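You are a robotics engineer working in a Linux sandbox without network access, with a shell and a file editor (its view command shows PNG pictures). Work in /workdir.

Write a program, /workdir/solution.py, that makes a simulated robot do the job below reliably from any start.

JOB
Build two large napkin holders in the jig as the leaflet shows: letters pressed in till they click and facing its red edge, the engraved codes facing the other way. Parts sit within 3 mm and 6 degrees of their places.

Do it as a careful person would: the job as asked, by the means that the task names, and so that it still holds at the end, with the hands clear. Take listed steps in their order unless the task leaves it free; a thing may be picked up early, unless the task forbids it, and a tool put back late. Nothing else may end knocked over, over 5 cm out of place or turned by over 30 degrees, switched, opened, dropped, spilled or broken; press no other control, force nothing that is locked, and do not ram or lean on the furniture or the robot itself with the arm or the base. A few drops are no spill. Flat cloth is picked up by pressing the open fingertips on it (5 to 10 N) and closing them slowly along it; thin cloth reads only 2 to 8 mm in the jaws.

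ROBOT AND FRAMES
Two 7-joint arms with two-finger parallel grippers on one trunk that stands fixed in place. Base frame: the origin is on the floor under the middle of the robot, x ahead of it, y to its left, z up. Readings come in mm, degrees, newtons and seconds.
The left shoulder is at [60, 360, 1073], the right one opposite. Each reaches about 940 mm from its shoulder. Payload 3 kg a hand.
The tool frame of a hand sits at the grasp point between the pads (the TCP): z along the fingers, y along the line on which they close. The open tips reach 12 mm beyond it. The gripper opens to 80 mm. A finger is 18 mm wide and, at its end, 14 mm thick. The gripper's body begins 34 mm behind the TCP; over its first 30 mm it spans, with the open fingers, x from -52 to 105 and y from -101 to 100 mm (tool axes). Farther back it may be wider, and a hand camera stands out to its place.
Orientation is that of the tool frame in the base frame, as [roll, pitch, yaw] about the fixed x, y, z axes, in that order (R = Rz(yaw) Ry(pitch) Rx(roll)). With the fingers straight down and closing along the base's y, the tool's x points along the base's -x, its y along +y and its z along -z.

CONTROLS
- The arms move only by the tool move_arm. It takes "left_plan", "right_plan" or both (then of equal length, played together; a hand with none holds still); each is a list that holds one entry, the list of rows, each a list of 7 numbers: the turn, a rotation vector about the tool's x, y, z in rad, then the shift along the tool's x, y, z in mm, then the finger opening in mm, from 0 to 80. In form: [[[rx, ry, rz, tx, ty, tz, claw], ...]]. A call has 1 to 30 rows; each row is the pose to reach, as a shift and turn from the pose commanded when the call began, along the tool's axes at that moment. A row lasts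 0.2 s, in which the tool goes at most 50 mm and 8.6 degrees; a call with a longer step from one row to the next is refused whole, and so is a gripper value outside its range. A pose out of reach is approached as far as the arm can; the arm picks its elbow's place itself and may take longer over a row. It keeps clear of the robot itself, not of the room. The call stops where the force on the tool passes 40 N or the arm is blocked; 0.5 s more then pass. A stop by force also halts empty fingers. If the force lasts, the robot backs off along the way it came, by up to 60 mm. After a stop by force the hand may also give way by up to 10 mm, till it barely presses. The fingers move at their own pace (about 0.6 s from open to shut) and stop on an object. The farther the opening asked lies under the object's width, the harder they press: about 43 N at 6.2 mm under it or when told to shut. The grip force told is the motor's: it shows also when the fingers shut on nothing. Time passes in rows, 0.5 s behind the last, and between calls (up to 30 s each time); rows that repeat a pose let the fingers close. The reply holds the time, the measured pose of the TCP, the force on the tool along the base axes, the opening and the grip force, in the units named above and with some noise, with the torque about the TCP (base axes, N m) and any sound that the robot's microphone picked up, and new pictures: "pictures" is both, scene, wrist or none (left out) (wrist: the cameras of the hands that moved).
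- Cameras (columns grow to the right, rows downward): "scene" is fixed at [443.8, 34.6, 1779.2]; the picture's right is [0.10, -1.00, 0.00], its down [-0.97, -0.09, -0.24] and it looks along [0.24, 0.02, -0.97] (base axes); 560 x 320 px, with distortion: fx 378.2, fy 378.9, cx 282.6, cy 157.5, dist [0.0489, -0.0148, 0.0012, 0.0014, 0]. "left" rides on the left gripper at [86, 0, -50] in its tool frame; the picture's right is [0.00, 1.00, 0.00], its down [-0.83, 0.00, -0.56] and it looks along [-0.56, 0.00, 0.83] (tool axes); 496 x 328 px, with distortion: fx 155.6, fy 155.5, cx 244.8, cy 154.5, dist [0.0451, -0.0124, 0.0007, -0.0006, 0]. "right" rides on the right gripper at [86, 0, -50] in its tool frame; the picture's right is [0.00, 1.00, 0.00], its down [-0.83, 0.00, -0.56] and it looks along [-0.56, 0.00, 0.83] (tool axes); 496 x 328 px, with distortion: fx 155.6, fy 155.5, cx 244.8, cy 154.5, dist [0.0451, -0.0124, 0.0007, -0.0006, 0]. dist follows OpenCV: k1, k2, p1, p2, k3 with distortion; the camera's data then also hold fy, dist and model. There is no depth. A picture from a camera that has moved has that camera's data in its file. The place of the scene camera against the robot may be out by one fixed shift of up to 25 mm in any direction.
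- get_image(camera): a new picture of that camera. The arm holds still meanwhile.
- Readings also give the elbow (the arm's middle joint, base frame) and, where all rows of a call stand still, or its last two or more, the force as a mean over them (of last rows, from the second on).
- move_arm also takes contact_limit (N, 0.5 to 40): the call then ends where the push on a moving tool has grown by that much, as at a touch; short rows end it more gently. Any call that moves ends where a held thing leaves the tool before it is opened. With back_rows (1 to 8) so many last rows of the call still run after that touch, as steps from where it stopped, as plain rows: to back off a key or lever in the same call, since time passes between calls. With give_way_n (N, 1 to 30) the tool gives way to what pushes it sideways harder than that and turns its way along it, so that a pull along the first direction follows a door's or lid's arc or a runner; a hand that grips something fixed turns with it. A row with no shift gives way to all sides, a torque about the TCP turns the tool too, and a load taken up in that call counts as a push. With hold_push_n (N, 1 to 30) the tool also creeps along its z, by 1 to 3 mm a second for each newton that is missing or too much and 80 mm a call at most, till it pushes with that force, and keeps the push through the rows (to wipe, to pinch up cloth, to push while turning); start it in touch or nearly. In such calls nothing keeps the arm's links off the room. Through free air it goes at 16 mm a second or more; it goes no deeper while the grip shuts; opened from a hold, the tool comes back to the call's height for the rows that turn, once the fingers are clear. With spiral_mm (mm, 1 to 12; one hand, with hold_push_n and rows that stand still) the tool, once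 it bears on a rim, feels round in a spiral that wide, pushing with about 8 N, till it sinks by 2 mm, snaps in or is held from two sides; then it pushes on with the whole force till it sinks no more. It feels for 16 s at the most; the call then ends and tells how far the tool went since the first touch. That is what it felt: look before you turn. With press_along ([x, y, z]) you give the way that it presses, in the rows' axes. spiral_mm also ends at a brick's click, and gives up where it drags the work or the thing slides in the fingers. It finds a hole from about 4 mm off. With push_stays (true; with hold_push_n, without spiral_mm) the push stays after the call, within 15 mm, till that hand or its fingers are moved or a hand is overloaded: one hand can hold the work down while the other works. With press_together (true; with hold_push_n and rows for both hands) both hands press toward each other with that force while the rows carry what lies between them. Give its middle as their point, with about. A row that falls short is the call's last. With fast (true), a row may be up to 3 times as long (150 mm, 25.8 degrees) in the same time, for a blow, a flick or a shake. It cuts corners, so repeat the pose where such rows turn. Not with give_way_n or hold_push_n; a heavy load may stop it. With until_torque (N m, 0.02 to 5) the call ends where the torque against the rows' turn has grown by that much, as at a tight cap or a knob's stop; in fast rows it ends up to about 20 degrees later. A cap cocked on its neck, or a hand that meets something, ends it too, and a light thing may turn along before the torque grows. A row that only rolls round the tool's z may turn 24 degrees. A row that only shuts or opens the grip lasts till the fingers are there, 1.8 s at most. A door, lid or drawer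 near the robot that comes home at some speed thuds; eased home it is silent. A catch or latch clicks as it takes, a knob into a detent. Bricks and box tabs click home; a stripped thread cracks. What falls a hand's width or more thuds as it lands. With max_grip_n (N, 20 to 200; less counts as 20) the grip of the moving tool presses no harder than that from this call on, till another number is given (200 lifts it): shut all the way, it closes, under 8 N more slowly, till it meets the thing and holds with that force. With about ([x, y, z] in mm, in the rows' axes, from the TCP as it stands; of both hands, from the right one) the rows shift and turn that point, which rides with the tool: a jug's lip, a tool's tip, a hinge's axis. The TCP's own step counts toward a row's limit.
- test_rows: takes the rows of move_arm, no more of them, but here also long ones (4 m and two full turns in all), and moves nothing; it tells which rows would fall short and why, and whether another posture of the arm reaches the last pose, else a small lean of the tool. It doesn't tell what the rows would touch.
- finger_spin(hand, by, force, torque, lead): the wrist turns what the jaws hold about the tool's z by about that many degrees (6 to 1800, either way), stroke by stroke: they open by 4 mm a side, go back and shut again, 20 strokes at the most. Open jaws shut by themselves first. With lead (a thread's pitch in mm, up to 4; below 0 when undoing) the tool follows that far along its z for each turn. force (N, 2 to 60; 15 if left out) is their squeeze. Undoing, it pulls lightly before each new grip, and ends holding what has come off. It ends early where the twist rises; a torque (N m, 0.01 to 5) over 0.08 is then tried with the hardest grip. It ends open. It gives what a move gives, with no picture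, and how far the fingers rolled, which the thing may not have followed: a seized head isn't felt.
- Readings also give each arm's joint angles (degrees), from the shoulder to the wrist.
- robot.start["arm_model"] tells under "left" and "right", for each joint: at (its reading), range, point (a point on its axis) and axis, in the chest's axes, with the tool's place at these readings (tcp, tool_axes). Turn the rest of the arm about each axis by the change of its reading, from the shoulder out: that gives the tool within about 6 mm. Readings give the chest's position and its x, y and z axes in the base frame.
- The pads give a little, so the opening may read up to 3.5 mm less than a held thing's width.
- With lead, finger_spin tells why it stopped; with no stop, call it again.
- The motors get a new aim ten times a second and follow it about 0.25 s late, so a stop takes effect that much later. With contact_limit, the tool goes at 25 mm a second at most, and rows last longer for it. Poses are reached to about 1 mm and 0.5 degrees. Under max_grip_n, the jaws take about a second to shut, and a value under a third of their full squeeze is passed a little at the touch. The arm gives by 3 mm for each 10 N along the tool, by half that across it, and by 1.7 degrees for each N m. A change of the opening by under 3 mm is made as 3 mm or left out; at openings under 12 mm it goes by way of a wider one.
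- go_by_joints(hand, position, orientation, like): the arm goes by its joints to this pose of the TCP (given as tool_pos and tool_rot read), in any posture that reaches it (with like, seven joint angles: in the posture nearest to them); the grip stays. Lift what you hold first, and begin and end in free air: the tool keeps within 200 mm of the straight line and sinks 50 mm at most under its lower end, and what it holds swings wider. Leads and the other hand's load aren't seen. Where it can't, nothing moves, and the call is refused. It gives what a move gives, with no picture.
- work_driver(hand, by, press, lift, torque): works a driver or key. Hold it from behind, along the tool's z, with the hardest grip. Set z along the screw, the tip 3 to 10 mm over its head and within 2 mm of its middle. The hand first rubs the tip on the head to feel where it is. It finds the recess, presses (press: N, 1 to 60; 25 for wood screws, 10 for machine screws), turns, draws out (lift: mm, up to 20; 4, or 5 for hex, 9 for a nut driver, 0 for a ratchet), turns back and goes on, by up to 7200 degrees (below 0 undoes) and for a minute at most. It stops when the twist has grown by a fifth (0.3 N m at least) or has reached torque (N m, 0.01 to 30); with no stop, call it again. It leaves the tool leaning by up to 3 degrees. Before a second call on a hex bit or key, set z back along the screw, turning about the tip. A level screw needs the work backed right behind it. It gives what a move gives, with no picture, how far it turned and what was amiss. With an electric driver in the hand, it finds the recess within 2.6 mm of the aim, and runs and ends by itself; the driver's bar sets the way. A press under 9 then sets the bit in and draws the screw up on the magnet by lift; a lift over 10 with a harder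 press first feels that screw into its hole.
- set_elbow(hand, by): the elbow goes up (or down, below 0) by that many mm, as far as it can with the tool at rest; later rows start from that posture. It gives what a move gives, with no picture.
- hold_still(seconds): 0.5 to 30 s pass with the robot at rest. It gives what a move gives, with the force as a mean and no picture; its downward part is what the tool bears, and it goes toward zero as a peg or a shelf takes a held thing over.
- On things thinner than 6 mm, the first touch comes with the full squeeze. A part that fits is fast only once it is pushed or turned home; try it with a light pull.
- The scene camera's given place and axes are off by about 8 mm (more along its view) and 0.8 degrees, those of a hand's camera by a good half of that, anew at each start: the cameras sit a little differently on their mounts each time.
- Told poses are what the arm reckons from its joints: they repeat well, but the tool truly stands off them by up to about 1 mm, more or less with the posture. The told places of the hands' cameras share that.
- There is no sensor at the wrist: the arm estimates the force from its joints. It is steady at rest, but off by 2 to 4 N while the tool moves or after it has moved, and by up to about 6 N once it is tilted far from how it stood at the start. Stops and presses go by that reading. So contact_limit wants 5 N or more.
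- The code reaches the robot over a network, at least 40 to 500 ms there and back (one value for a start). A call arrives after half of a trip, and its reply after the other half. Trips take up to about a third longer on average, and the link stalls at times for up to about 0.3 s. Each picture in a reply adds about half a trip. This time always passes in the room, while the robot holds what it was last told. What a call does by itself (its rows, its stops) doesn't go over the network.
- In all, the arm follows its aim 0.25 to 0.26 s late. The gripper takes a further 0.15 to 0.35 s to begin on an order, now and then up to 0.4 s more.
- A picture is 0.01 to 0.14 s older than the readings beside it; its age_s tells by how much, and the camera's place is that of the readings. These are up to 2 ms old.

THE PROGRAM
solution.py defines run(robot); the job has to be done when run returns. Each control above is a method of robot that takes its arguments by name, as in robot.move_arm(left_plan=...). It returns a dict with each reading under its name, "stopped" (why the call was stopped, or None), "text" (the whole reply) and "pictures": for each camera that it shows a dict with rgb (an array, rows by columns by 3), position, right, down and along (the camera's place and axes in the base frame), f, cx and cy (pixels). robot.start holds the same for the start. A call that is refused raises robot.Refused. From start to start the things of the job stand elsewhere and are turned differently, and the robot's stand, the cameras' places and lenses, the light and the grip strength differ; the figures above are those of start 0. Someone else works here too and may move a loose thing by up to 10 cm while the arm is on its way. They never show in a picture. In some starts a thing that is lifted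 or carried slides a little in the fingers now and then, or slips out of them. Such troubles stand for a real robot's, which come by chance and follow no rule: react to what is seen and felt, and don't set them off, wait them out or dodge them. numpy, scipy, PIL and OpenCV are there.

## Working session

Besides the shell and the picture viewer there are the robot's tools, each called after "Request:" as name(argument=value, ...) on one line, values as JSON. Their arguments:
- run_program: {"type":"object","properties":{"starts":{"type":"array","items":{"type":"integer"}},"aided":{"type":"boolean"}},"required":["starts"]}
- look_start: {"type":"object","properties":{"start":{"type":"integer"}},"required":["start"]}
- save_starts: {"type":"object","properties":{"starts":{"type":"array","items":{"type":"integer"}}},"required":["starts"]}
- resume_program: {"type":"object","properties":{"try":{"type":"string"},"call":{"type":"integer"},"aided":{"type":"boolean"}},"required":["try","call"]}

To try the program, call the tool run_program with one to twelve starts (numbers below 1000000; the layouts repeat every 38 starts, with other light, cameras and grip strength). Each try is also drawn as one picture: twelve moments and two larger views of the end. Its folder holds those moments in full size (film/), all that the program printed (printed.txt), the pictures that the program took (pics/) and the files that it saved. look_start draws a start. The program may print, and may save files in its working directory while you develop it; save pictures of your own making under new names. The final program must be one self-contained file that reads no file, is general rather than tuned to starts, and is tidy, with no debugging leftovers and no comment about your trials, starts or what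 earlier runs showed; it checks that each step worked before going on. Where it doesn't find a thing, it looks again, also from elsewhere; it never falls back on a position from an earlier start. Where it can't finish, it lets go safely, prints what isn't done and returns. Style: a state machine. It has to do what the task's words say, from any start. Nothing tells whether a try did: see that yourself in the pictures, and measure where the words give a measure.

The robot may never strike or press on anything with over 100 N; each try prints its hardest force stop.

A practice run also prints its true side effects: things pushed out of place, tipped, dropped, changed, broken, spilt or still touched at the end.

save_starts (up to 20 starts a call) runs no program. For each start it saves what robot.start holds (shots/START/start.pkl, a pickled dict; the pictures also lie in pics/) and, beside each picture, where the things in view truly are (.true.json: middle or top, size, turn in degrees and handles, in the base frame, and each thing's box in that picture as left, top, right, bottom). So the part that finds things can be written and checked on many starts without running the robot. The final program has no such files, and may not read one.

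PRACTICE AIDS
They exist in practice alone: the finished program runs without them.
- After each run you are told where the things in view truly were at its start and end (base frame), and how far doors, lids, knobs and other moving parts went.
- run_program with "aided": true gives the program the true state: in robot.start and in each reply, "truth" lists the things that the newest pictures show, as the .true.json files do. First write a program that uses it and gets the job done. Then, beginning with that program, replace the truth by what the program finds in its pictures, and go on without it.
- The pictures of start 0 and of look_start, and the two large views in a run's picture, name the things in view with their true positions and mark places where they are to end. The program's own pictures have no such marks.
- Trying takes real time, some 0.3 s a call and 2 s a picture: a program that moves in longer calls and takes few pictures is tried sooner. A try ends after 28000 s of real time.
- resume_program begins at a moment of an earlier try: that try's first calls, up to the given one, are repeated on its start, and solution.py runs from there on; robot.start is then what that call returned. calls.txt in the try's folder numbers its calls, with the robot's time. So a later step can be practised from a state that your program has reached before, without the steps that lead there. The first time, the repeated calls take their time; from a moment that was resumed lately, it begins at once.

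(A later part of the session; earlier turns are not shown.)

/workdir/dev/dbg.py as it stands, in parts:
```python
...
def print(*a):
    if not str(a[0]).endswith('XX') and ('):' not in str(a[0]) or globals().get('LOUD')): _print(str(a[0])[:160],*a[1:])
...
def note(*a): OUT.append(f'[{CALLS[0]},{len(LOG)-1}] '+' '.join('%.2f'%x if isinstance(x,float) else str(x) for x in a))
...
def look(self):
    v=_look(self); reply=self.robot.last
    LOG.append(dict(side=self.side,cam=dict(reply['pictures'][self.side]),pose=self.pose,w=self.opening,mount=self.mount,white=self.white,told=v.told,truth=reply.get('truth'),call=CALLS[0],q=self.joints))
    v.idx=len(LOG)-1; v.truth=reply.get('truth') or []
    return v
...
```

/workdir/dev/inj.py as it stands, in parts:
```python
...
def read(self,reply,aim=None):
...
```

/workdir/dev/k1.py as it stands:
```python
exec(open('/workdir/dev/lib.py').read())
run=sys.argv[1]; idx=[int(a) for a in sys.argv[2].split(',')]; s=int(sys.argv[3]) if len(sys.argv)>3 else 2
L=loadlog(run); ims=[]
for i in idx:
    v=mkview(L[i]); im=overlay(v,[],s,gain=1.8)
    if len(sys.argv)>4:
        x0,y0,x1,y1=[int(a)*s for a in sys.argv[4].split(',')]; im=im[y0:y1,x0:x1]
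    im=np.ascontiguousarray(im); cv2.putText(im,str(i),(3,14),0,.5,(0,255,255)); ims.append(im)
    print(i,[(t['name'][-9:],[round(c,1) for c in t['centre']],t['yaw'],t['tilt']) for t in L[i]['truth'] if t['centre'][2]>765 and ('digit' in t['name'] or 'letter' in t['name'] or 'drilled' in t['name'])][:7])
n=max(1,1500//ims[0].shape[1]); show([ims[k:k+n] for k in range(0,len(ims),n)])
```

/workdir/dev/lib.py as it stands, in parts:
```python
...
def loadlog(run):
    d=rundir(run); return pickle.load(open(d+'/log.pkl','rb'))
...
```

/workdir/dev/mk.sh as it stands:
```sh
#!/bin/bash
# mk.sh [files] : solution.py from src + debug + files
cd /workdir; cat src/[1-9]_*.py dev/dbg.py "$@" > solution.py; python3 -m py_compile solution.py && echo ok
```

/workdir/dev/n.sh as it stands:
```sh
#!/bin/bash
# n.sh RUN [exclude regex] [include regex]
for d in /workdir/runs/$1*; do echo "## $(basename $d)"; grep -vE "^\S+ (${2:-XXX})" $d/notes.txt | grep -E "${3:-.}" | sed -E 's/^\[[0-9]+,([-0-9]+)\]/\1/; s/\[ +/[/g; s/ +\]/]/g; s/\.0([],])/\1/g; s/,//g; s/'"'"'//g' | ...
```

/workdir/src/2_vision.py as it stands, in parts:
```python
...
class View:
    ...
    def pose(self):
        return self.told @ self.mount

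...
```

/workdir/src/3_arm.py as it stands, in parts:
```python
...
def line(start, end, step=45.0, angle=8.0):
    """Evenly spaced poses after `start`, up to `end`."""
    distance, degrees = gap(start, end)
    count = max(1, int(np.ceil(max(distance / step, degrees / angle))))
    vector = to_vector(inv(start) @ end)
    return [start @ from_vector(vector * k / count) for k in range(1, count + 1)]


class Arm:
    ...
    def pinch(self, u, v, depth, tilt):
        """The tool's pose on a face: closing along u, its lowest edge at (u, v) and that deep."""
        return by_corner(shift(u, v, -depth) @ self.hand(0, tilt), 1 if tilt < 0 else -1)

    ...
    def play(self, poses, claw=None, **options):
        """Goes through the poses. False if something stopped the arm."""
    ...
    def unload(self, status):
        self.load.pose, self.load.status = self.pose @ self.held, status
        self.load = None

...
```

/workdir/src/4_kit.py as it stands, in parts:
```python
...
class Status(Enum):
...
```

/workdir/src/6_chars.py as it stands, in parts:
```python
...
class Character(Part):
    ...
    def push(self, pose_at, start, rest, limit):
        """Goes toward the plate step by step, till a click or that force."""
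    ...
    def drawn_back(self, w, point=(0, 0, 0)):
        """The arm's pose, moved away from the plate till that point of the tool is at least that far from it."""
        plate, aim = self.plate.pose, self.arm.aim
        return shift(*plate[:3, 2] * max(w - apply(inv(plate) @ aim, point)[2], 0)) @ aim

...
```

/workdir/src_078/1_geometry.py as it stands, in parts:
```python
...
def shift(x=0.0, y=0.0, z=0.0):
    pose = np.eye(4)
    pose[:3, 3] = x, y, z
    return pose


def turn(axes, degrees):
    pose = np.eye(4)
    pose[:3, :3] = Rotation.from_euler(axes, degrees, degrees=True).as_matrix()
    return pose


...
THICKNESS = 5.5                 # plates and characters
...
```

```bash
cd /workdir && W=150 dev/n.sh 079_start5 'zzz' 'examine right K|nudge|move |FAILED|seize right K' | sed -n '4,60p'; python3 dev/k1.py 079_start5 141,142,143,152,170,196 1 >/dev/null
```

```text
66 MOVE FAILED target [555.33 205.16 810.3 180. 0. -0.27] at [555. 204.5 810.4 180. -0.1 -0.4] q [25.6 22.8 -7.4 133.1 6.9 24.3 -167.9]
66 FAILED INSTALL left first 8 it slipped out of the left hand
73 move left 22.57 11.00 11.59 [-0. 0. 174.] [-4. 15. 15.] [-105. -198. 12. 0. 0. -0.] False
77 move left 27.70 2.54 2.54 [1. -4. 106.] [-0. 0. 90.] [-105. -198. 12. 0. 0. -0.] False
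137 seize right K 25.60 26.70
137 FAILED INSTALL right K it slipped out of the right hand
144 examine right K [-35.55 6.99 -1.43 -10.67 10.69 -9.61] 0.85 3
144 nudge right [0. 0. 130.] [12. 0. 0.] 12.70
147 examine right K [-38.09 20.71 -3.41 -13.09 8.02 -4.14] 0.85 3
147 move right 27.30 21.33 23.95 [-1. -8. 184.] [0. -21. 180.] [141. -130. 12. 0. 0. -0.] False
147 seize right K 13.00 27.30
147 FAILED RESTOCK right K the right hand did not get hold of it
150 examine right K [-29.58 23.43 -4.99 -12.26 0.46 2.65] 0.85 3
150 nudge right [0. 0. 150.] [12. -1. 0.] 8.73
153 examine right K [-31.88 25.63 -7.22 -5.26 -2.56 3.57] 0.90 3
153 nudge left [-1. -4. 160.] [12. -1. 0.] 6.50
156 examine right K [-31.59 26.82 -7.59 -7.54 0.24 3.58] 0.92 3
156 nudge left [-1. -4. 170.] [12. -1. 0.] 5.32
159 examine right K [-31.41 26.76 -7.07 -7.61 0.22 3.66] 0.94 3
159 nudge left [-1. -4. 170.] [12. -1. 0.] 3.67
162 examine right K [-31.62 26.95 -7.62 -7.69 0.1 3.8] 0.93 3
162 nudge left [-1. -4. 170.] [25. 5. 0.] 4.84
165 examine right K [-32.02 27.85 -7.53 -7.4 -0.37 3.47] 0.93 3
165 nudge left [-1. -4. 170.] [11. -23. 0.] 3.47
168 examine right K [-31.82 27.79 -7.47 -7.32 -0.18 3.4] 0.93 3
168 nudge left [-1. -4. 170.] [10. 7. 0.] 0.03
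171 examine right K [-33.47 29.78 -7.29 -6.76 -1.68 2.99] 0.83 3
171 nudge left [-1. -4. 170.] [12. -3. 0.] 1.18
174 examine right K [-34.44 30.14 -7.66 -6.55 -1.38 3.32] 0.92 3
174 move left 27.30 2.86 6.81 [1. -16. 183.] [0. -23. 180.] [141. -130. 12. 0. 0. -0.] False
174 seize right K 25.00 27.30
174 MOVE FAILED target [608.66 1.58 777.11 -180. 16. -176.57] at [608.9 2.3 775.1 -179.9 16.1 -176.5] q [57.2 44.5 -22.3 110.3 14.4 16.5 32.5]
174 FAILED RESTOCK right K it slipped out of the left hand
177 examine right K [-31.29 27.89 -7.5 -6.35 -1.66 -3.77] 0.93 3
177 nudge left [-1. -4. 170.] [12. -1. 0.] -0.40
180 examine right K [-32.01 28.33 -7.42 -6.21 -2.31 -3.77] 0.95 3
180 nudge left [-1. -4. 170.] [23. 9. 0.] -6.41
183 examine right K [-35.21 31.09 -6.78 -7.17 -1.16 -4.85] 0.82 3
183 nudge right [1. -4. 170.] [12. 0. 0.] -10.49
186 examine right K [-38.16 32.94 -7.3 -4.71 -4.22 -4.48] 0.90 3
186 nudge right [1. -4. 170.] [6. 11. 0.] -4.67
189 examine right K [-42.69 34.64 -6.94 -4.97 -4.45 -5.31] 0.81 3
189 move right 27.30 10.22 16.89 [-2. -24. 185.] [0. -29. 180.] [141. -130. 12. 0. 0. -0.] False
189 seize right K 24.50 27.30
193 examine right K [0.34 -1.18 -0.03 -0.05 -0.12 0.07] 0.94 3
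195 seize right K 25.40 26.70
200 FAILED FIND right N it does not lie on its rails
203 move right 52.40 0.03 0.03 [-0. 0. 53.] [1. 0. 90.] [77. -141. 12. 0. 0. -0.] False
```

View /workdir/v/a.png

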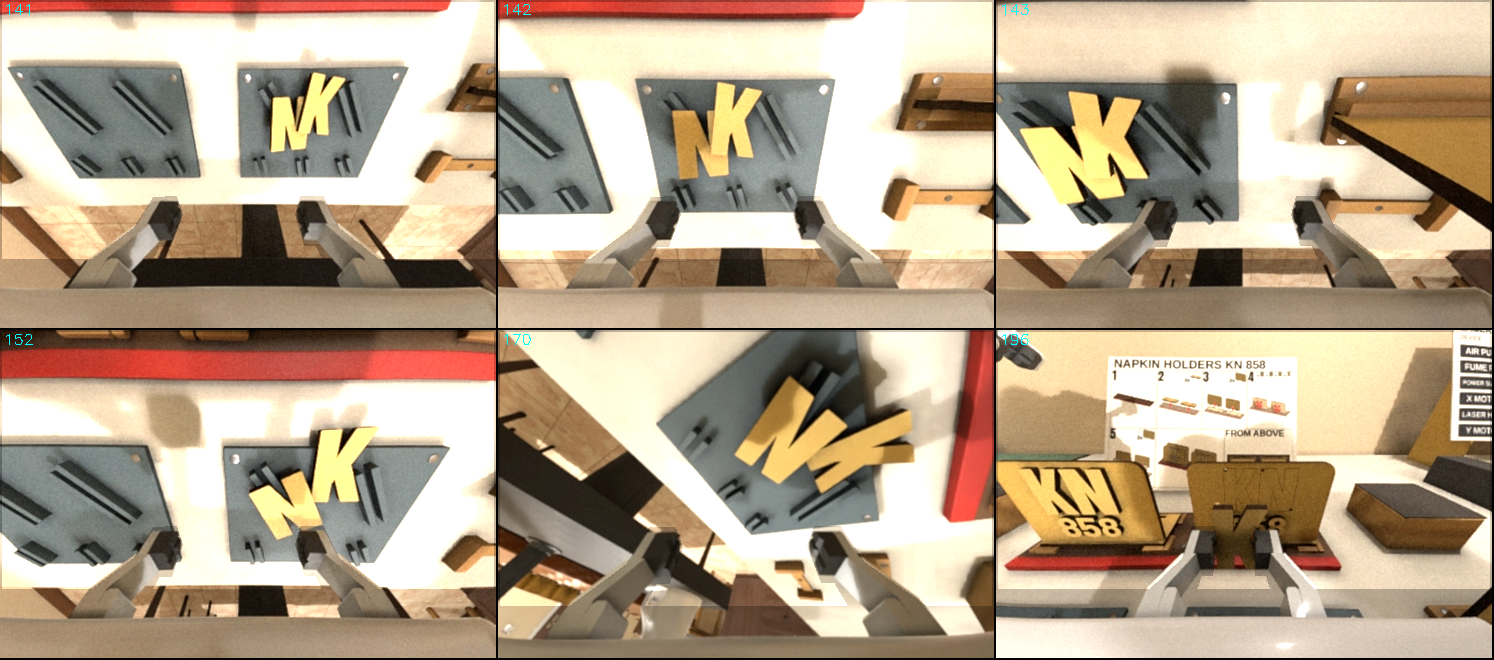

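```bash
cd /workdir && seg(){ awk "/== $2 /{f=1} f{print; n++} n>=$3{exit}" runs/$1/notes.txt | grep -v -E "joints|before|lead" | sed -E 's/^\[([0-9]+),([-0-9]+)\]/\1,\2/; s/\[ +/[/g; s/ +\]/]/g' | tr -s ' ' | cut -c1-170; }; seg 079_start20 INSTALL:left_last_8 45;  seg 079_start20 FIND:right_N 40; python3 - <<'E'
exec(open('/workdir/dev/lib.py').read())
L=loadlog('079_start20')
for i in (80,82,85,87,89,92,94,96,99,110):
    print(i,[(t['name'][-9:],t['centre'],t['yaw'],t['tilt']) for t in L[i]['truth'] if 'eight' in t['name'] and t['centre'][1]>-45])
E
```

```text
515,80 == INSTALL:left_last_8 966
516,80 ! move_arm stopped in row 3 (left hand): the held thing left the tool; the commanded pose is now the measured one
516,80 MOVE FAILED target [655.13 54.99 810.57 180. 0. -0.15] at [641.9 39.6 808.7 -179.9 8.7 -0.1] q [25.2 43.9 3.3 92. 2.1 51.9 -153.8]
516,80 FAILED INSTALL left last 8 it slipped out of the left hand
516,80 == RECOVER:left_last_8 968
525,80 == SEARCH:left_last_8 987
562,87 examine left last 8 [-34.88 -13.63 -4. -0.94 -37.85 126.12] 0.95 2
562,87 == RESTOCK:left_last_8 1041
567,87 move left 20.21 13.15 13.16 [16. -23. 126.] [-0. -1. -0.] [-53. -198. 12. 0. 0. 0.] False
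575,87 seize left last 8 18.70 20.21
578,87 ! move_arm stopped in row 20 (left hand): the held thing left the tool; the commanded pose is now the measured one
578,87 MOVE FAILED target [607. 7.91 790.99 -179.85 -0.86 -0.3] at [606.3 9.1 790.6 -179.5 -1.5 2.4] q [-8. 54.1 45.9 100.5 -52.9 48.4 -113.9]
578,87 FAILED RESTOCK left last 8 it slipped out of the left hand
578,87 == RECOVER:left_last_8+ 1078
586,87 == SEARCH:left_last_8+ 1097
623,94 examine left last 8 [-33.93 -2.11 -9.91 -178.83 -26.72 -168.08] 0.92 3
623,94 == RESTOCK:left_last_8+ 1148
628,94 move right 27.70 3.89 45.11 [-31. -7. 78.] [0. -56. 180.] [-222. -213. 3. -0. -65. -90.] False
636,94 seize left last 8 26.40 27.70
639,94 ! move_arm heard: thud | stopped in row 20 (right hand): the held thing left the tool; the commanded pose is now the measured one
639,94 MOVE FAILED target [582.1 176.99 791.91 179.83 56. 179.85] at [584.3 164.5 791.8 -165.3 49.8 -163.9] q [69.1 54.5 -25.3 90.8 -68.6 25.1 110.4]
639,94 FAILED RESTOCK left last 8 it slipped out of the right hand
639,94 == RECOVER:left_last_8++ 1186
647,94 == SEARCH:left_last_8++ 1207
696,104 examine left last 8 [-284.77 84.79 17.5 -161.09 -46.27 -106.42] 0.22 1
714,107 examine left last 8 [-310.71 88.2 23.87 61.05 -43.24 42.06] 0.10 4
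1526,228 == FIND:right_N 2584
1531,230 find right N [-0.1 -0.13 -0.02 0.11 0.17 -0.] 0.98 0
1531,230 == TAKE:right_N 2591
1533,230 touch -0.41 [-1.2 1.7 4.9]
1542,230 grip [-0.1 0.1 -0.22 -0.15 -0.08 0.2]
1543,230 seize right N 37.20 38.55
1544,230 == INSTALL:right_N 2626
1551,231 plate [-0.9 -0.18 0.06 -0.91 1.12 1.4] 1 0.81
1556,232 plate [0.81 0.45 -0.13 -0.71 1.11 0.46] 1 0.76
1558,233 in hand [-0.24 -0.05 -0.4 0.01] 0.67 37.20
1558,233 plate [0.78 0.52 -0.14 -0.87 1.19 0.58] 1 0.72
1563,234 plate [0.14 0.61 -0.06 -1.12 1.38 -0.1] 0 0.73
1563,234 hang 6.00 force 0.30 kin 5.99 depth 7.23
1565,235 plate [-0.1 0.73 -0.13 -1.43 1.36 -0.74] 0 0.72
1565,235 hang 4.77 force 2.20 kin 5.18 depth 7.27
1567,236 plate [-0.59 0.75 -0.09 -1.39 1.35 -0.86] 0 0.73
1567,236 hang 3.50 force 3.80 kin 4.71 depth 7.35
1569,237 plate [-1.31 1.01 -0.17 -1.14 1.24 -1.46] 0 0.71
1569,237 hang 2.15 force 6.80 kin 3.61 depth 7.47
1590,237 push 14 16 19 21 22 24 27 29 30 27 10 12 16 17 6 5 4 2 3 2 w -24.50 
1610,237 push -0 1 0 -0 -0 1 0 1 0 0 0 -0 -0 1 0 1 1 1 w -23.50 
1630,237 push 0 -1 -1 -0 0 -0 1 -0 1 1 -1 1 1 0 1 1 1 -0 w -23.50 
1631,237 FAILED INSTALL right N it did not click
1631,237 == RECOVER:right_N 2758
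1636,237 end []
1649,237 == SEARCH:right_N++ 2794
1680,244 examine right N [-33.86 80.7 -13.26 -173.26 12.44 -60.37] 0.95 3
1680,244 == RESTOCK:right_N+ 2832
80 [('git eight', [780.0, 73.0, 785.0], -90.0, 90), ('git eight', [608.0, 8.0, 755.0], -90.0, 0)]
82 [('git eight', [780.0, 73.0, 785.0], -90.0, 90), ('git eight', [596.0, 45.0, 752.0], 36.0, 37)]
85 [('git eight', [780.0, 73.0, 785.0], -90.0, 90), ('git eight', [596.0, 45.0, 752.0], 36.0, 37)]
87 [('git eight', [780.0, 73.0, 785.0], -90.0, 90), ('git eight', [596.0, 45.0, 752.0], 36.0, 37)]
89 [('git eight', [780.0, 73.0, 785.0], -90.0, 90), ('git eight', [606.0, 40.0, 755.0], 102.0, 153)]
92 [('git eight', [780.0, 73.0, 785.0], -90.0, 90), ('git eight', [606.0, 40.0, 755.0], 102.0, 153)]
94 [('git eight', [780.0, 73.0, 785.0], -90.0, 90), ('git eight', [606.0, 40.0, 755.0], 102.0, 153)]
96 [('git eight', [780.0, 73.0, 785.0], -90.0, 90), ('git eight', [169.0, 30.0, 51.0], 52.0, 23)]
99 [('git eight', [780.0, 73.0, 785.0], -90.0, 90), ('git eight', [169.0, 30.0, 51.0], 52.0, 23)]
110 [('git eight', [780.0, 73.0, 785.0], -90.0, 90), ('git eight', [169.0, 30.0, 51.0], 52.0, 23)]
```

```bash
cd /workdir && python3 dev/k1.py 079_start20 231,233,234,237 3 130,90,380,260 | cut -c1-400
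```

```text
231 [('led plate', [782.0, -140.0, 805.0], -90.0, 90), ('led plate', [781.0, 51.0, 806.0], -91.0, 92), (' letter k', [777.0, 72.0, 830.0], -91.0, 92), (' letter n', [776.0, 32.0, 830.0], -91.0, 92), ('git eight', [778.0, 74.0, 785.0], -91.0, 92), ('igit five', [778.0, 52.0, 785.0], -91.0, 92), (' letter k', [779.0, -119.0, 830.0], -90.0, 90)]
233 [('led plate', [782.0, -140.0, 805.0], -90.0, 90), ('led plate', [781.0, 51.0, 806.0], -91.0, 92), (' letter k', [777.0, 72.0, 830.0], -91.0, 92), (' letter n', [776.0, 32.0, 830.0], -91.0, 92), ('git eight', [778.0, 74.0, 785.0], -91.0, 92), ('igit five', [778.0, 52.0, 785.0], -91.0, 92), (' letter k', [779.0, -119.0, 830.0], -90.0, 90)]
234 [('led plate', [783.0, -140.0, 806.0], -89.0, 90), ('led plate', [781.0, 51.0, 806.0], -91.0, 92), (' letter k', [777.0, 72.0, 830.0], -91.0, 92), (' letter n', [776.0, 32.0, 830.0], -91.0, 92), ('git eight', [778.0, 74.0, 785.0], -91.0, 92), ('igit five', [778.0, 52.0, 785.0], -91.0, 92), (' letter k', [780.0, -119.0, 830.0], -89.0, 90)]
237 [('led plate', [784.0, -139.0, 806.0], -89.0, 89), ('led plate', [781.0, 51.0, 806.0], -91.0, 92), (' letter k', [777.0, 72.0, 830.0], -91.0, 92), (' letter n', [776.0, 32.0, 830.0], -91.0, 92), ('git eight', [778.0, 74.0, 785.0], -91.0, 92), ('igit five', [778.0, 52.0, 785.0], -91.0, 92), (' letter k', [781.0, -119.0, 830.0], -89.0, 89)]
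```

View /workdir/v/a.png

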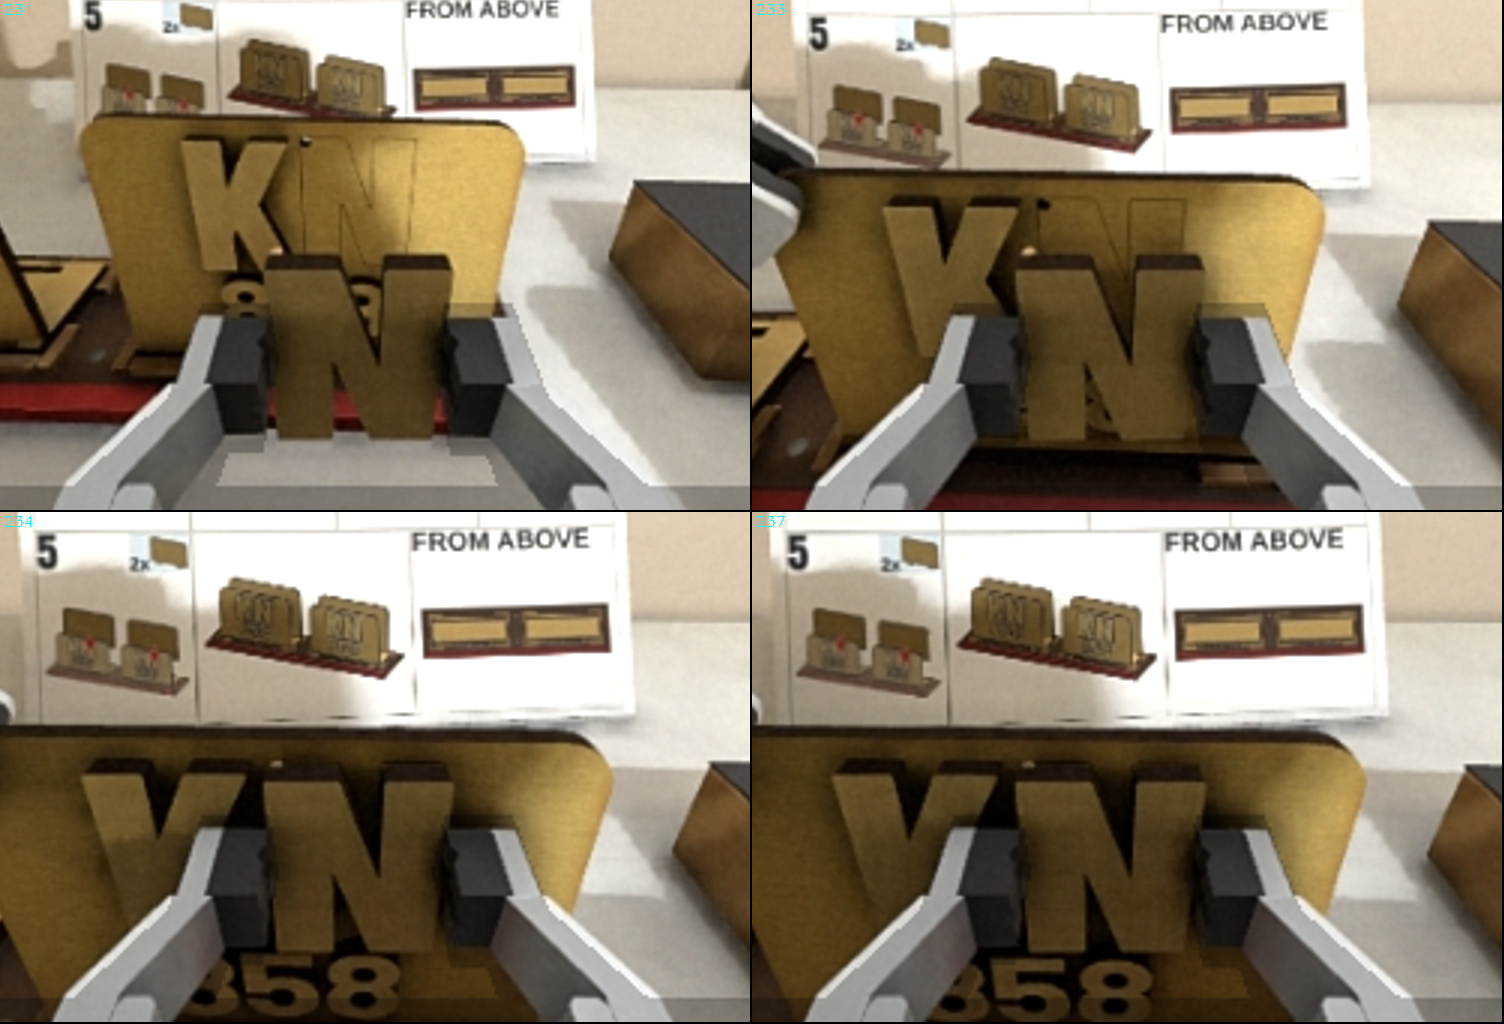

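```bash
cd /workdir && seg(){ awk "/== $2 /{f=1} f{print; n++} n>=$3{exit}" runs/$1/notes.txt | grep -v -E "joints|before|lead" | sed -E 's/^\[([0-9]+),([-0-9]+)\]/\1,\2/; s/\[ +/[/g; s/ +\]/]/g' | tr -s ' ' | cut -c1-190; }; seg 079_start18 INSTALL:left_drilled_plate 62; python3 - <<'E'
exec(open('/workdir/dev/lib.py').read())
L=loadlog('079_start18')
for i in (52,53,55,60,61,63,70,80,122,129):
    print(i,[(t['name'][-9:],t['centre'],t['yaw'],t['tilt']) for t in L[i]['truth'] if 'drilled' in t['name'] and t['centre'][1]>-145])
E
python3 dev/k1.py 079_start18 52,53,55,59,64,67 1 >/dev/null
```

```text
284,51 == INSTALL:left_drilled_plate 504
285,52 held [-0.09 0.74 0.59 0.15 0.07 0.38] 0.47 7
294,53 held [-0.08 -0.08 -0.23 0.17 0.16 -0.19] 0.36 7
297,53 seize left drilled plate 5.30 5.50
299,53 ! move_arm stopped in row 3 (left hand): the held thing left the tool; the commanded pose is now the measured one
299,53 MOVE FAILED target [677.72 -41.16 836.62 -98.25 -89.68 -81.75] at [677.6 -41.6 836.4 -86.6 -89.7 -93.4] q [35.9 44.2 -0.1 112.6 -141.8 71.3 -13.8]
299,53 FAILED INSTALL left drilled plate the right arm was stopped (stopped in row 3 (left hand): the held thing left the tool; the commanded pose is now the measured one)
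299,53 == RECOVER:left_drilled_plate 528
300,53 MOVE FAILED target [752.88 48.89 957.06 179.68 34.83 90.05] at [753. 48.3 957.1 179.8 35. 90.2] q [14.7 40.1 4.9 81.8 38.5 52.8 -94.]
300,53 FAILED RECOVER left drilled plate it slipped out of the left hand
300,53 == RECOVER:left_drilled_plate+ 529
310,53 == SEARCH:left_drilled_plate 547
312,54 stands left drilled plate -2.75 -2.00 -1.37 0.32
344,61 examine left drilled plate [-368.31 -126.91 -41.56 177.57 5.52 13.95] 0.87 3
344,61 == RESTOCK:left_drilled_plate 591
349,61 move left 27.00 3.54 87.49 [2. -8. 14.] [-0. -4. 90.] [-316. 15. 64. 170. -4. 90.] False
357,61 seize left drilled plate 33.80 27.00
358,61 off [0.1 -0.5 -0. -2.24 -0.61 15.84]
359,61 off [-0.09 0.2 -0.1 2.15 1.02 -16.06]
359,61 MOVE FAILED target [766.86 -18.69 780.5 -180. -8. 14.] at [767. -19.7 796.7 179.9 -8.2 14.1] q [23.7 67. 10. 54.7 -18.1 53.6 -128.6]
359,61 FAILED RESTOCK left drilled plate the left arm did not get to its pose
359,61 == RECOVER:left_drilled_plate++ 625
365,62 in hand [14.28 3.24 -7.89 12.12 -16.78 2.04] 0.61
372,62 laid 0.49 [-0.2 0.2 2.5]
381,62 == SEARCH:left_drilled_plate+ 680
393,65 examine left drilled plate [-632.33 -7.04 -0.71 179.96 0.11 90.13] 0.69 3
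405,68 examine left drilled plate [-632.43 -7.11 -0.7 179.95 0.12 90.11] 0.70 6
405,68 == RESTOCK:left_drilled_plate+ 710
410,68 nudge left [-0. -0. 0.] [-12. 0. 0.] 2.85
416,68 touch 0.07 [-2.5 -0.1 4.7]
420,68 == SEARCH:left_drilled_plate++ 741
439,71 examine left drilled plate [-632.4 -10.72 -0.61 -179.93 0.26 89.79] 0.68 3
451,74 examine left drilled plate [-637.5 -45.46 -36.78 -8.61 0.11 89.55] 0.19 6
487,81 examine left drilled plate [-632.22 -10.66 -0.41 -179.84 -0.03 89.88] 0.70 3
501,84 examine left drilled plate [-632.21 -10.69 -0.38 -179.99 -0.02 89.82] 0.70 6
501,84 == RESTOCK:left_drilled_plate++ 855
506,84 nudge left [-0. -0. 90.] [-5. -11. 0.] 1.47
512,84 touch -0.19 [0.4 0.5 4.9]
516,84 == SEARCH:left_drilled_plate+++ 888
535,87 examine left drilled plate [-622.16 -11.28 4.61 0.13 0.27 89.48] 0.51 3
547,90 examine left drilled plate [-640.76 -62.73 -35.31 -175.42 2.93 -3.25] 0.23 6
582,97 examine left drilled plate [-630.61 -11.44 -0.61 -179.81 -0.09 89.58] 0.69 3
596,100 examine left drilled plate [-630.62 -11.4 -0.58 -179.98 -0.08 89.49] 0.71 6
52 [('led plate', [828.0, 270.0, 797.0], -90.0, 0)]
53 [('led plate', [828.0, 270.0, 797.0], -90.0, 0), ('led plate', [754.0, 0.0, 893.0], -90.0, 90)]
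55 [('led plate', [828.0, 270.0, 797.0], -90.0, 0), ('led plate', [701.0, 8.0, 761.0], -76.0, 174)]
60 [('led plate', [828.0, 270.0, 797.0], -90.0, 0), ('led plate', [701.0, 8.0, 761.0], -76.0, 174)]
61 [('led plate', [828.0, 270.0, 797.0], -90.0, 0), ('led plate', [701.0, 8.0, 761.0], -76.0, 174)]
63 [('led plate', [828.0, 270.0, 797.0], -90.0, 0), ('led plate', [820.0, 271.0, 802.0], 0.0, 180)]
70 [('led plate', [824.0, 270.0, 797.0], -90.0, 0), ('led plate', [817.0, 271.0, 802.0], 0.0, 180)]
80 [('led plate', [824.0, 270.0, 797.0], -90.0, 0), ('led plate', [817.0, 271.0, 802.0], 0.0, 180)]
122 [('led plate', [816.0, 273.0, 797.0], -89.0, 0), ('led plate', [808.0, 275.0, 802.0], 1.0, 180)]
129 [('led plate', [816.0, 273.0, 797.0], -89.0, 0), ('led plate', [821.0, 270.0, 802.0], -88.0, 180)]
```

View /workdir/v/a.png

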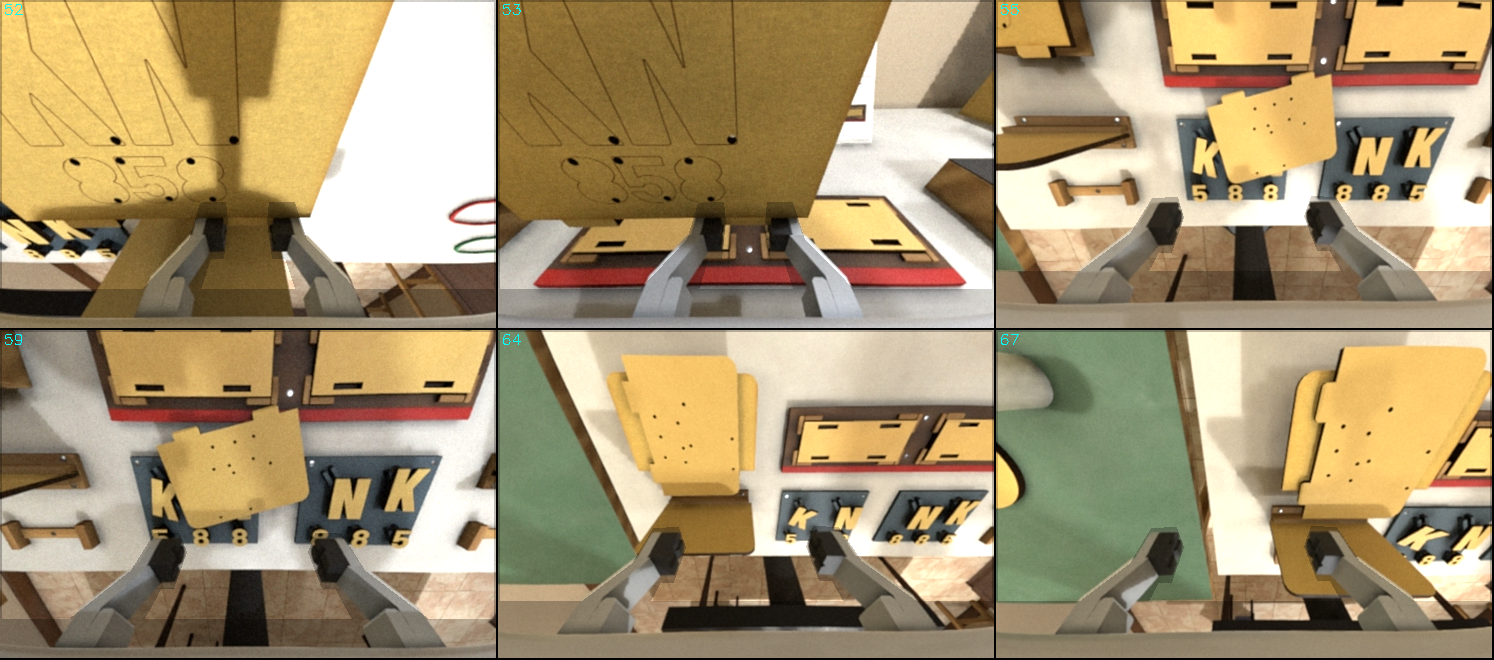

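```bash
cd /workdir && cat > dev/k4.py <<'E'
import glob,re,sys,collections
seen=set(); n=0
for d in sorted(sum([glob.glob(f'/workdir/runs/{r}_*') for r in sys.argv[1:]],[])):
    try: T=open(d+'/notes.txt').read()
    except: continue
    out=[]
    for seg in re.split(r'\n(?=\S+ == )',T):
        m=re.match(r'\S+ == (\w+):(\S+) ',seg)
        if m and 'INJECT' not in seg and ('slipped out' in seg): out.append(m.group(1)[:4]+':'+m.group(2))
    n+=1
    if out: print(d[-12:].split('/')[-1],len(re.findall('== TAKE',T)),*out)
print(n)
E
python3 dev/k4.py 06 07 | head -0; python3 dev/k4.py 060 061 062 063 064 065 066 067 068 069 070 071 072 073 074 075 076 077 078 079
```

```text
069_start26 5 RECO:right_drilled_plate
069_start5 10 TAKE:right_foot
070_start1 18 INST:left_first_8 INST:left_5
070_start11 17 INST:right_K TAKE:right_engraved_plate
070_start12 22 INST:left_first_8 INST:left_5 INST:left_last_8 TAKE:left_engraved_plate
070_start3 15 RECO:left_first_8 RECO:left_N
070_start4 17 INST:left_5 TAKE:left_last_8
070_start5 3 TAKE:left_foot INST:right_drilled_plate
072_start13 2 INST:right_engraved_plate+++
074_start1 16 INST:left_N
074_start10 9 INST:right_foot
074_start12 16 INST:right_first_8
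074_start19 10 TAKE:right_foot
074_start3 10 INST:right_drilled_plate INST:left_N
074_start4 16 INST:left_first_8 INST:right_last_8
074_start5 17 INST:right_first_8 RECO:right_last_8
074_start8 16 INST:right_K
077_start1 17 INST:left_K
078_start10 17 INST:left_last_8
078_start11 18 INST:right_K REST:right_K+
078_start12 17 TAKE:right_foot INST:right_first_8
078_start19 11 INST:right_first_8+
078_start3 17 REST:left_K REST:left_K++
078_start5 22 INST:left_drilled_plate TAKE:left_last_8
078_start8 19 INST:left_K INST:right_last_8
079_start12 9 INST:left_N REST:left_N++++++
079_start18 4 RECO:left_drilled_plate
079_start19 18 REST:left_last_8++ INST:right_last_8
079_start20 15 INST:left_last_8 REST:left_last_8 REST:left_last_8+
079_start5 16 INST:right_K REST:right_K++++++++++
94Exception ignored on flushing sys.stdout:
BrokenPipeError: [Errno 32] Broken pipe
```

```bash
cd /workdir && cat dev/rs.py; cat > dev/x1.py <<'E'
LOUD=True
def T(a,tag):
    v=a.look(); note(tag,v.idx,[(t['name'][-5:],t['centre'],t['yaw'],t['tilt']) for t in v.truth if ('digit' in t['name'] or 'drilled' in t['name']) and t['centre'][0]>a.load_x-60 and abs(t['centre'][1]-a.pose[1,3])<40],a.force)
def press_home(self, rest):
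    arm, digit = self.arm, self.glyph.digit
    arm.load_x=arm.pose[0,3]
    opening, clicks = self.glyph.width + 4.5, arm.clicks
    tips = shift(2, 2.5 * digit, -THICKNESS) @ turn('y', 4) @ arm.pinch(-opening / 2 - 13, 0, 0, -33 if digit else 5)
    def pose_at(w, u=0.0):
        return self.seat @ shift(u, 0, w) @ tips
    back = self.drawn_back(12, (9 if digit else -9, 0, 12))
    arm.unload(Status.ASTRAY)
    arm.play([arm.aim, back, back], opening); T(arm,'back')
    arm.play([*line(back, pose_at(12)), pose_at(12)]); T(arm,'12')
    arm.play([pose_at(9)]); T(arm,'9')
    arm.play([pose_at(7)]); T(arm,'7')
    arm.play([pose_at(5.5)]); T(arm,'5.5')
    arm.play([pose_at(3)]); T(arm,'3')
    self.push(pose_at, 2, rest, 26); T(arm,'end')
    raise Stop
Character.press_home=press_home
TUCKLOOK=True
E
python3 dev/rs.py 079_start1 INSTALL:left_last_8; dev/mk.sh dev/s.py dev/x1.py
```

```text
import sys,glob,pickle,base64,numpy as np
d=sorted(glob.glob(f'/workdir/runs/{sys.argv[1]}*'))[0]; C=pickle.load(open(d+'/check.pkl','rb'))[sys.argv[2]]
for n,o in C[2]:
    if n=='Arm' and 'model' not in o:
        s=pickle.load(open(f"/workdir/shots/{int(d.split('start')[-1])%38}/start.pkl",'rb')); o['model']=s['arm_model'][o['side']]; o['chest']=np.eye(4); o['chest'][:3,3]=s['chest position']
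open('/workdir/dev/s.py','w').write(f'STATE={base64.b64encode(pickle.dumps(C))!r}\nFROM={sys.argv[2]!r}\nTO={(sys.argv[3:] or [None])[0]!r}\n'); print(d.split('/')[-1],C[0])
079_start1 500
ok
```

Request:
resume_program(try="079_start1", call=500, aided=true)

```text
start 1: the program ran to its end; ended at 901 s after 38 calls; force stops 0; side effects: nh sign04 is still touched; nh plate1 is still touched; picture: runs/080_start1/film.png
truly, at the start (base frame, mm): large slotted foot middle [555.0, 320.0, 758.0], turned -90.0 degrees; large engraved plate middle [645.0, 320.0, 804.0], turned -90.0 degrees; large drilled plate middle [778.0, 320.0, 797.0], turned -90.0 degrees; large slotted foot middle [555.0, -310.0, 758.0], turned -90.0 degrees; large engraved plate middle [645.0, -310.0, 804.0], turned -90.0 degrees; large drilled plate middle [778.0, -310.0, 797.0], turned -90.0 degrees; large letter k middle [626.0, 146.0, 755.0], turned -90.0 degrees; large letter n middle [626.0, 74.0, 755.0], turned -90.0 degrees; large digit eight middle [558.0, 110.0, 755.0], turned -90.0 degrees; large digit five middle [558.0, 162.0, 755.0], turned -90.0 degrees; large digit eight middle [558.0, 58.0, 755.0], turned -90.0 degrees; large letter k middle [626.0, -136.0, 755.0], turned -90.0 degrees; large letter n middle [626.0, -64.0, 755.0], turned -90.0 degrees; large digit eight middle [558.0, -48.0, 755.0], turned -90.0 degrees; large digit five middle [558.0, -152.0, 755.0], turned -90.0 degrees; large digit eight middle [558.0, -100.0, 755.0], turned -90.0 degrees
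truly, at the end (base frame, mm): large slotted foot middle [756.0, 101.0, 753.0], turned -90.0 degrees; large engraved plate middle [645.0, 320.0, 804.0], turned -90.0 degrees; large drilled plate middle [733.0, -90.0, 805.0], turned -90.0 degrees; large slotted foot middle [755.0, -90.0, 753.0], turned -90.0 degrees; large drilled plate middle [735.0, 101.0, 806.0], turned -90.0 degrees; large letter k middle [626.0, 146.0, 755.0], turned -90.0 degrees; large digit eight middle [731.0, 124.0, 785.0], turned -90.0 degrees; large digit five middle [731.0, 102.0, 785.0], turned -90.0 degrees; large digit eight middle [731.0, 79.0, 785.0], turned -90.0 degrees; napkin holder leaflet middle [997.0, 93.0, 873.0], turned -81.0 degrees
stopped
```

```bash
cd /workdir && grep -v joints runs/080_start1/notes.txt | sed -E 's/\.0([],])/\1/g; s/,//g' | tr -d "'" | cut -c1-260
```

```text
[500-1] == INSTALL:left_last_8 847
[5070] plate [-0.01 -0.1   0.08 -1.16  0.6  -0.61] 5 0.54
[5121] plate [ 0.12 -0.18 -0.   -1.04  0.96 -0.28] 5 0.61
[5142] in hand [ 0.  -0.  -0.  -0.6] 0.89 17.80
[5142] plate [-0.19 -0.16 -0.   -1.03  0.87 -0.4 ] 5 0.64
[5162] before 0 0.20 []
[5193] plate [ 0.25  0.25 -0.18 -0.99  1.04 -0.57] 4 0.54
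[5193] hang 6.00 force 3.70 kin 6.57 depth 6.95
[5214] tuck 3.00 4
[5235] back 5 [(plate [733 101 806] -90 90) ( five [730 102 785] -90 90) (eight [727 79 784] -89 91)] [ 2.2 -0.3  1.5]
[5256] 12 6 [(plate [733 101 805] -90 90) (eight [730 124 785] -90 90) ( five [730 102 785] -90 90) (eight [727 79 784] -89 91)] [1.2 1.1 0.4]
[5277] 9 7 [(plate [733 101 805] -90 90) (eight [730 124 785] -90 90) ( five [730 102 785] -90 90) (eight [727 79 784] -88 91)] [ 0.7  0.4 -0.7]
[5298] 7 8 [(plate [733 101 805] -90 90) (eight [730 124 785] -90 90) ( five [730 102 785] -90 90) (eight [728 79 784] -89 91)] [-0.7  1.1 -0.5]
[5319] 5.5 9 [(plate [733 101 805] -90 90) (eight [730 124 785] -90 90) ( five [730 102 785] -90 90) (eight [729 79 784] -90 90)] [-2.9 -0.3 -1.1]
[53310] 3 10 [(plate [734 101 806] -90 90) (eight [730 124 785] -90 90) ( five [730 102 785] -90 90) (eight [729 79 785] -90 90)] [-6.   0.5 -0.2]
[53710] push 8 12 13 17 w -2.50 click 
[53811] end 11 [(plate [735 101 806] -90 89) (eight [731 124 785] -90 89) ( five [731 102 785] -90 89) (eight [731 79 785] -90 89)] [-15.9   1.8  -1.4]
```

```bash
cd /workdir && python3 dev/k1.py 080_start1 3,4,5,6,7,8 6 185,160,265,225 >/dev/null
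```

```text
(no output)
```

View /workdir/v/a.png

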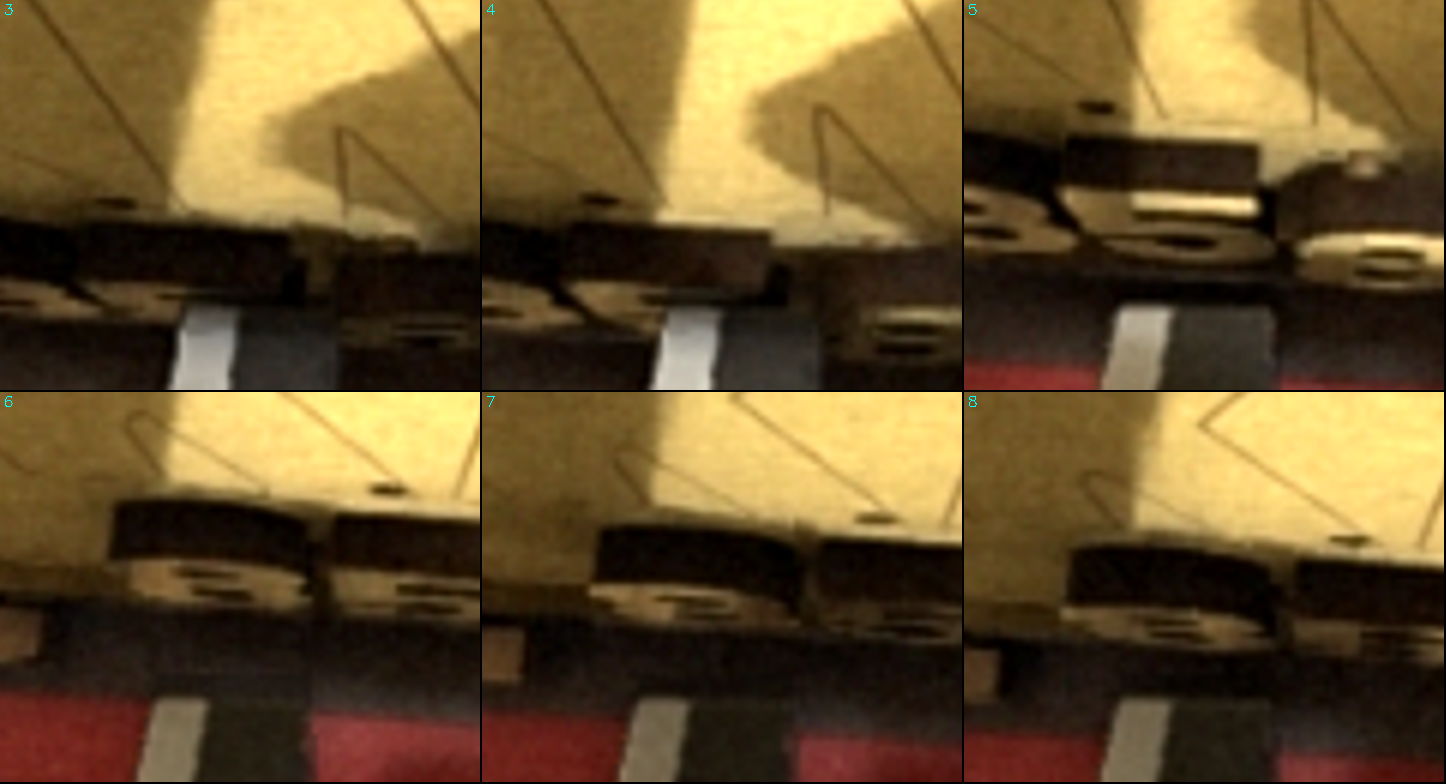

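```bash
cd /workdir && cat > dev/k5.py <<'E'
import glob,re,sys,collections,numpy as np
OK=collections.defaultdict(list)
for d in sorted(sum([glob.glob(f'/workdir/runs/{r}_*') for r in sys.argv[1:]],[])):
    try: T=open(d+'/notes.txt').read()
    except: continue
    for seg in re.split(r'\n(?=\S+ == )',T):
        m=re.match(r'\S+ == INSTALL:(left|right)_(first_8|5|last_8|K|N)(\+*) ',seg)
        if not m: continue
        P=re.findall(r' push (.*?) w (\S+) (click)?',seg)
        if not P: continue
        H=re.findall(r'hang \S+ force (\S+) kin \S+ depth (\S+)',seg)
        if P[0][2]: tr=[int(x) for x in P[0][0].split()]; OK[m.group(1)[0]+m.group(2)].append((tr[0],tr[-1],float(P[0][1])))
        elif H: print(d[-12:].split('/')[-1],m.group(1),m.group(2),H[-1],' | '.join(p[0]+' '+p[2] for p in P)[:150])
for k,v in sorted(OK.items()):
    v=np.array(v); print(k,len(v),'first',np.percentile(v[:,0],(0,10,50,90,100)),'click',np.percentile(v[:,1],(0,10,50,90,100)),'w',np.percentile(v[:,2],(0,50,100)))
E
python3 dev/k5.py 074 075 076 077 078 079
```

```text
074_start8 left 5 ('6.30', '7.38') 2 3 4 4 6 7 10 13 15 18 23 24 30 33  | 3 4 7 9 12 16 19 22 26 24 29 32  | 1 2 2 3 6 8 11 14 18 20 24 29 32 
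077_start10 left 5 ('1.90', '6.83') 1 3 2 3 4 7 9 12 15 18 21 25 27 31 34  | 1 2 3 5 8 12 15 18 23 25 30 33  | 1 2 4 5 8 12 15 16 18 23 25 28 32 35 
078_start5 left last_8 ('1.60', '6.91') 0 1 3 5 7 9 12 14 17 20 23 25 29 33  | 2 4 8 10 13 15 18 21 22 23 25 29 31 33  | 2 4 8 10 14 16 20 23 27 29 30 33 
078_start5 left last_8 ('2.70', '7.04') 0 2 4 6 9 12 16 18 21 24 26 29 33  | 2 5 7 11 13 16 19 22 25 27 29 33  | 3 6 8 11 16 17 21 22 25 29 32 
078_start7 left 5 ('4.10', '7.08') 2 2 4 3 4 6 8 11 14 18 19 22 26 29 32  | 3 4 4 6 9 11 14 18 19 21 24 29 32  | 2 1 2 4 6 9 11 14 16 20 23 26 31 34 
079_start1 left last_8 ('3.70', '6.80') 8 10 12 13 18 20 22 24 26 28 30 32 35  | 8 13 16 18 20 21 22 24 27 30 34  | 11 5 6 9 10 8 9 7 6 6 6 7 4 3 4 5 4 4 
079_start20 right N ('6.80', '7.47') 14 16 19 21 22 24 27 29 30 27 10 12 16 17 6 5 4 2 3 2  | -0 1 0 -0 -0 1 0 1 0 0 0 -0 -0 1 0 1 1 1  | 0 -1 -1 -0 0 -0 1 -0 1 1 -1 1 1 0 1 1 1 -0 
079_start20 right N ('1.10', '-5.39') 1 2 3 3 4 3 3 2 4 6 7 8 10 13 14 15 17 19 20 21  | 1 2 2 2 1 2 2 4 6 7 8 10 11 13 15 18 18 20  | 0 2 3 4 6 7 9 4 4 6 7 9 11 13 14 15 18 19 
l5 34 first [2. 3. 4. 6. 8.] click [12.  13.3 15.5 18.  19. ] w [-5.  -3.5 -2. ]
lK 33 first [-1.  0.  2.  3.  4.] click [13.  13.2 17.  19.  21. ] w [-10.   -5.5  -2.5]
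lN 31 first [-2.  0.  3.  5.  5.] click [15. 16. 18. 21. 24.] w [-11.   -8.   -6.5]
lfirst_8 35 first [-2. -1.  1.  3.  5.] click [10. 12. 14. 18. 26.] w [-8.5 -2.5  0.5]
llast_8 32 first [2.  3.1 5.  6.  8. ] click [13.  14.  15.5 18.  19. ] w [-5.  -3.5 -2. ]
r5 28 first [2.  2.7 4.5 6.  7. ] click [12.  13.  15.  16.3 17. ] w [-5.  -3.5 -2. ]
rK 26 first [-1.  0.  1.  3.  4.] click [14. 15. 16. 18. 20.] w [-8.5 -5.5 -2.5]
rN 27 first [-1.   0.   3.   5.4  6. ] click [14.  15.  16.  17.4 21. ] w [-9.5 -6.5 -5. ]
rfirst_8 27 first [-3.  -0.4  1.   2.4  7. ] click [12.  13.  15.  18.4 21. ] w [-7.  -2.5 -1. ]
rlast_8 26 first [3.  4.  4.5 6.  8. ] click [14. 14. 16. 18. 18.] w [-5. -2. -2.]
```

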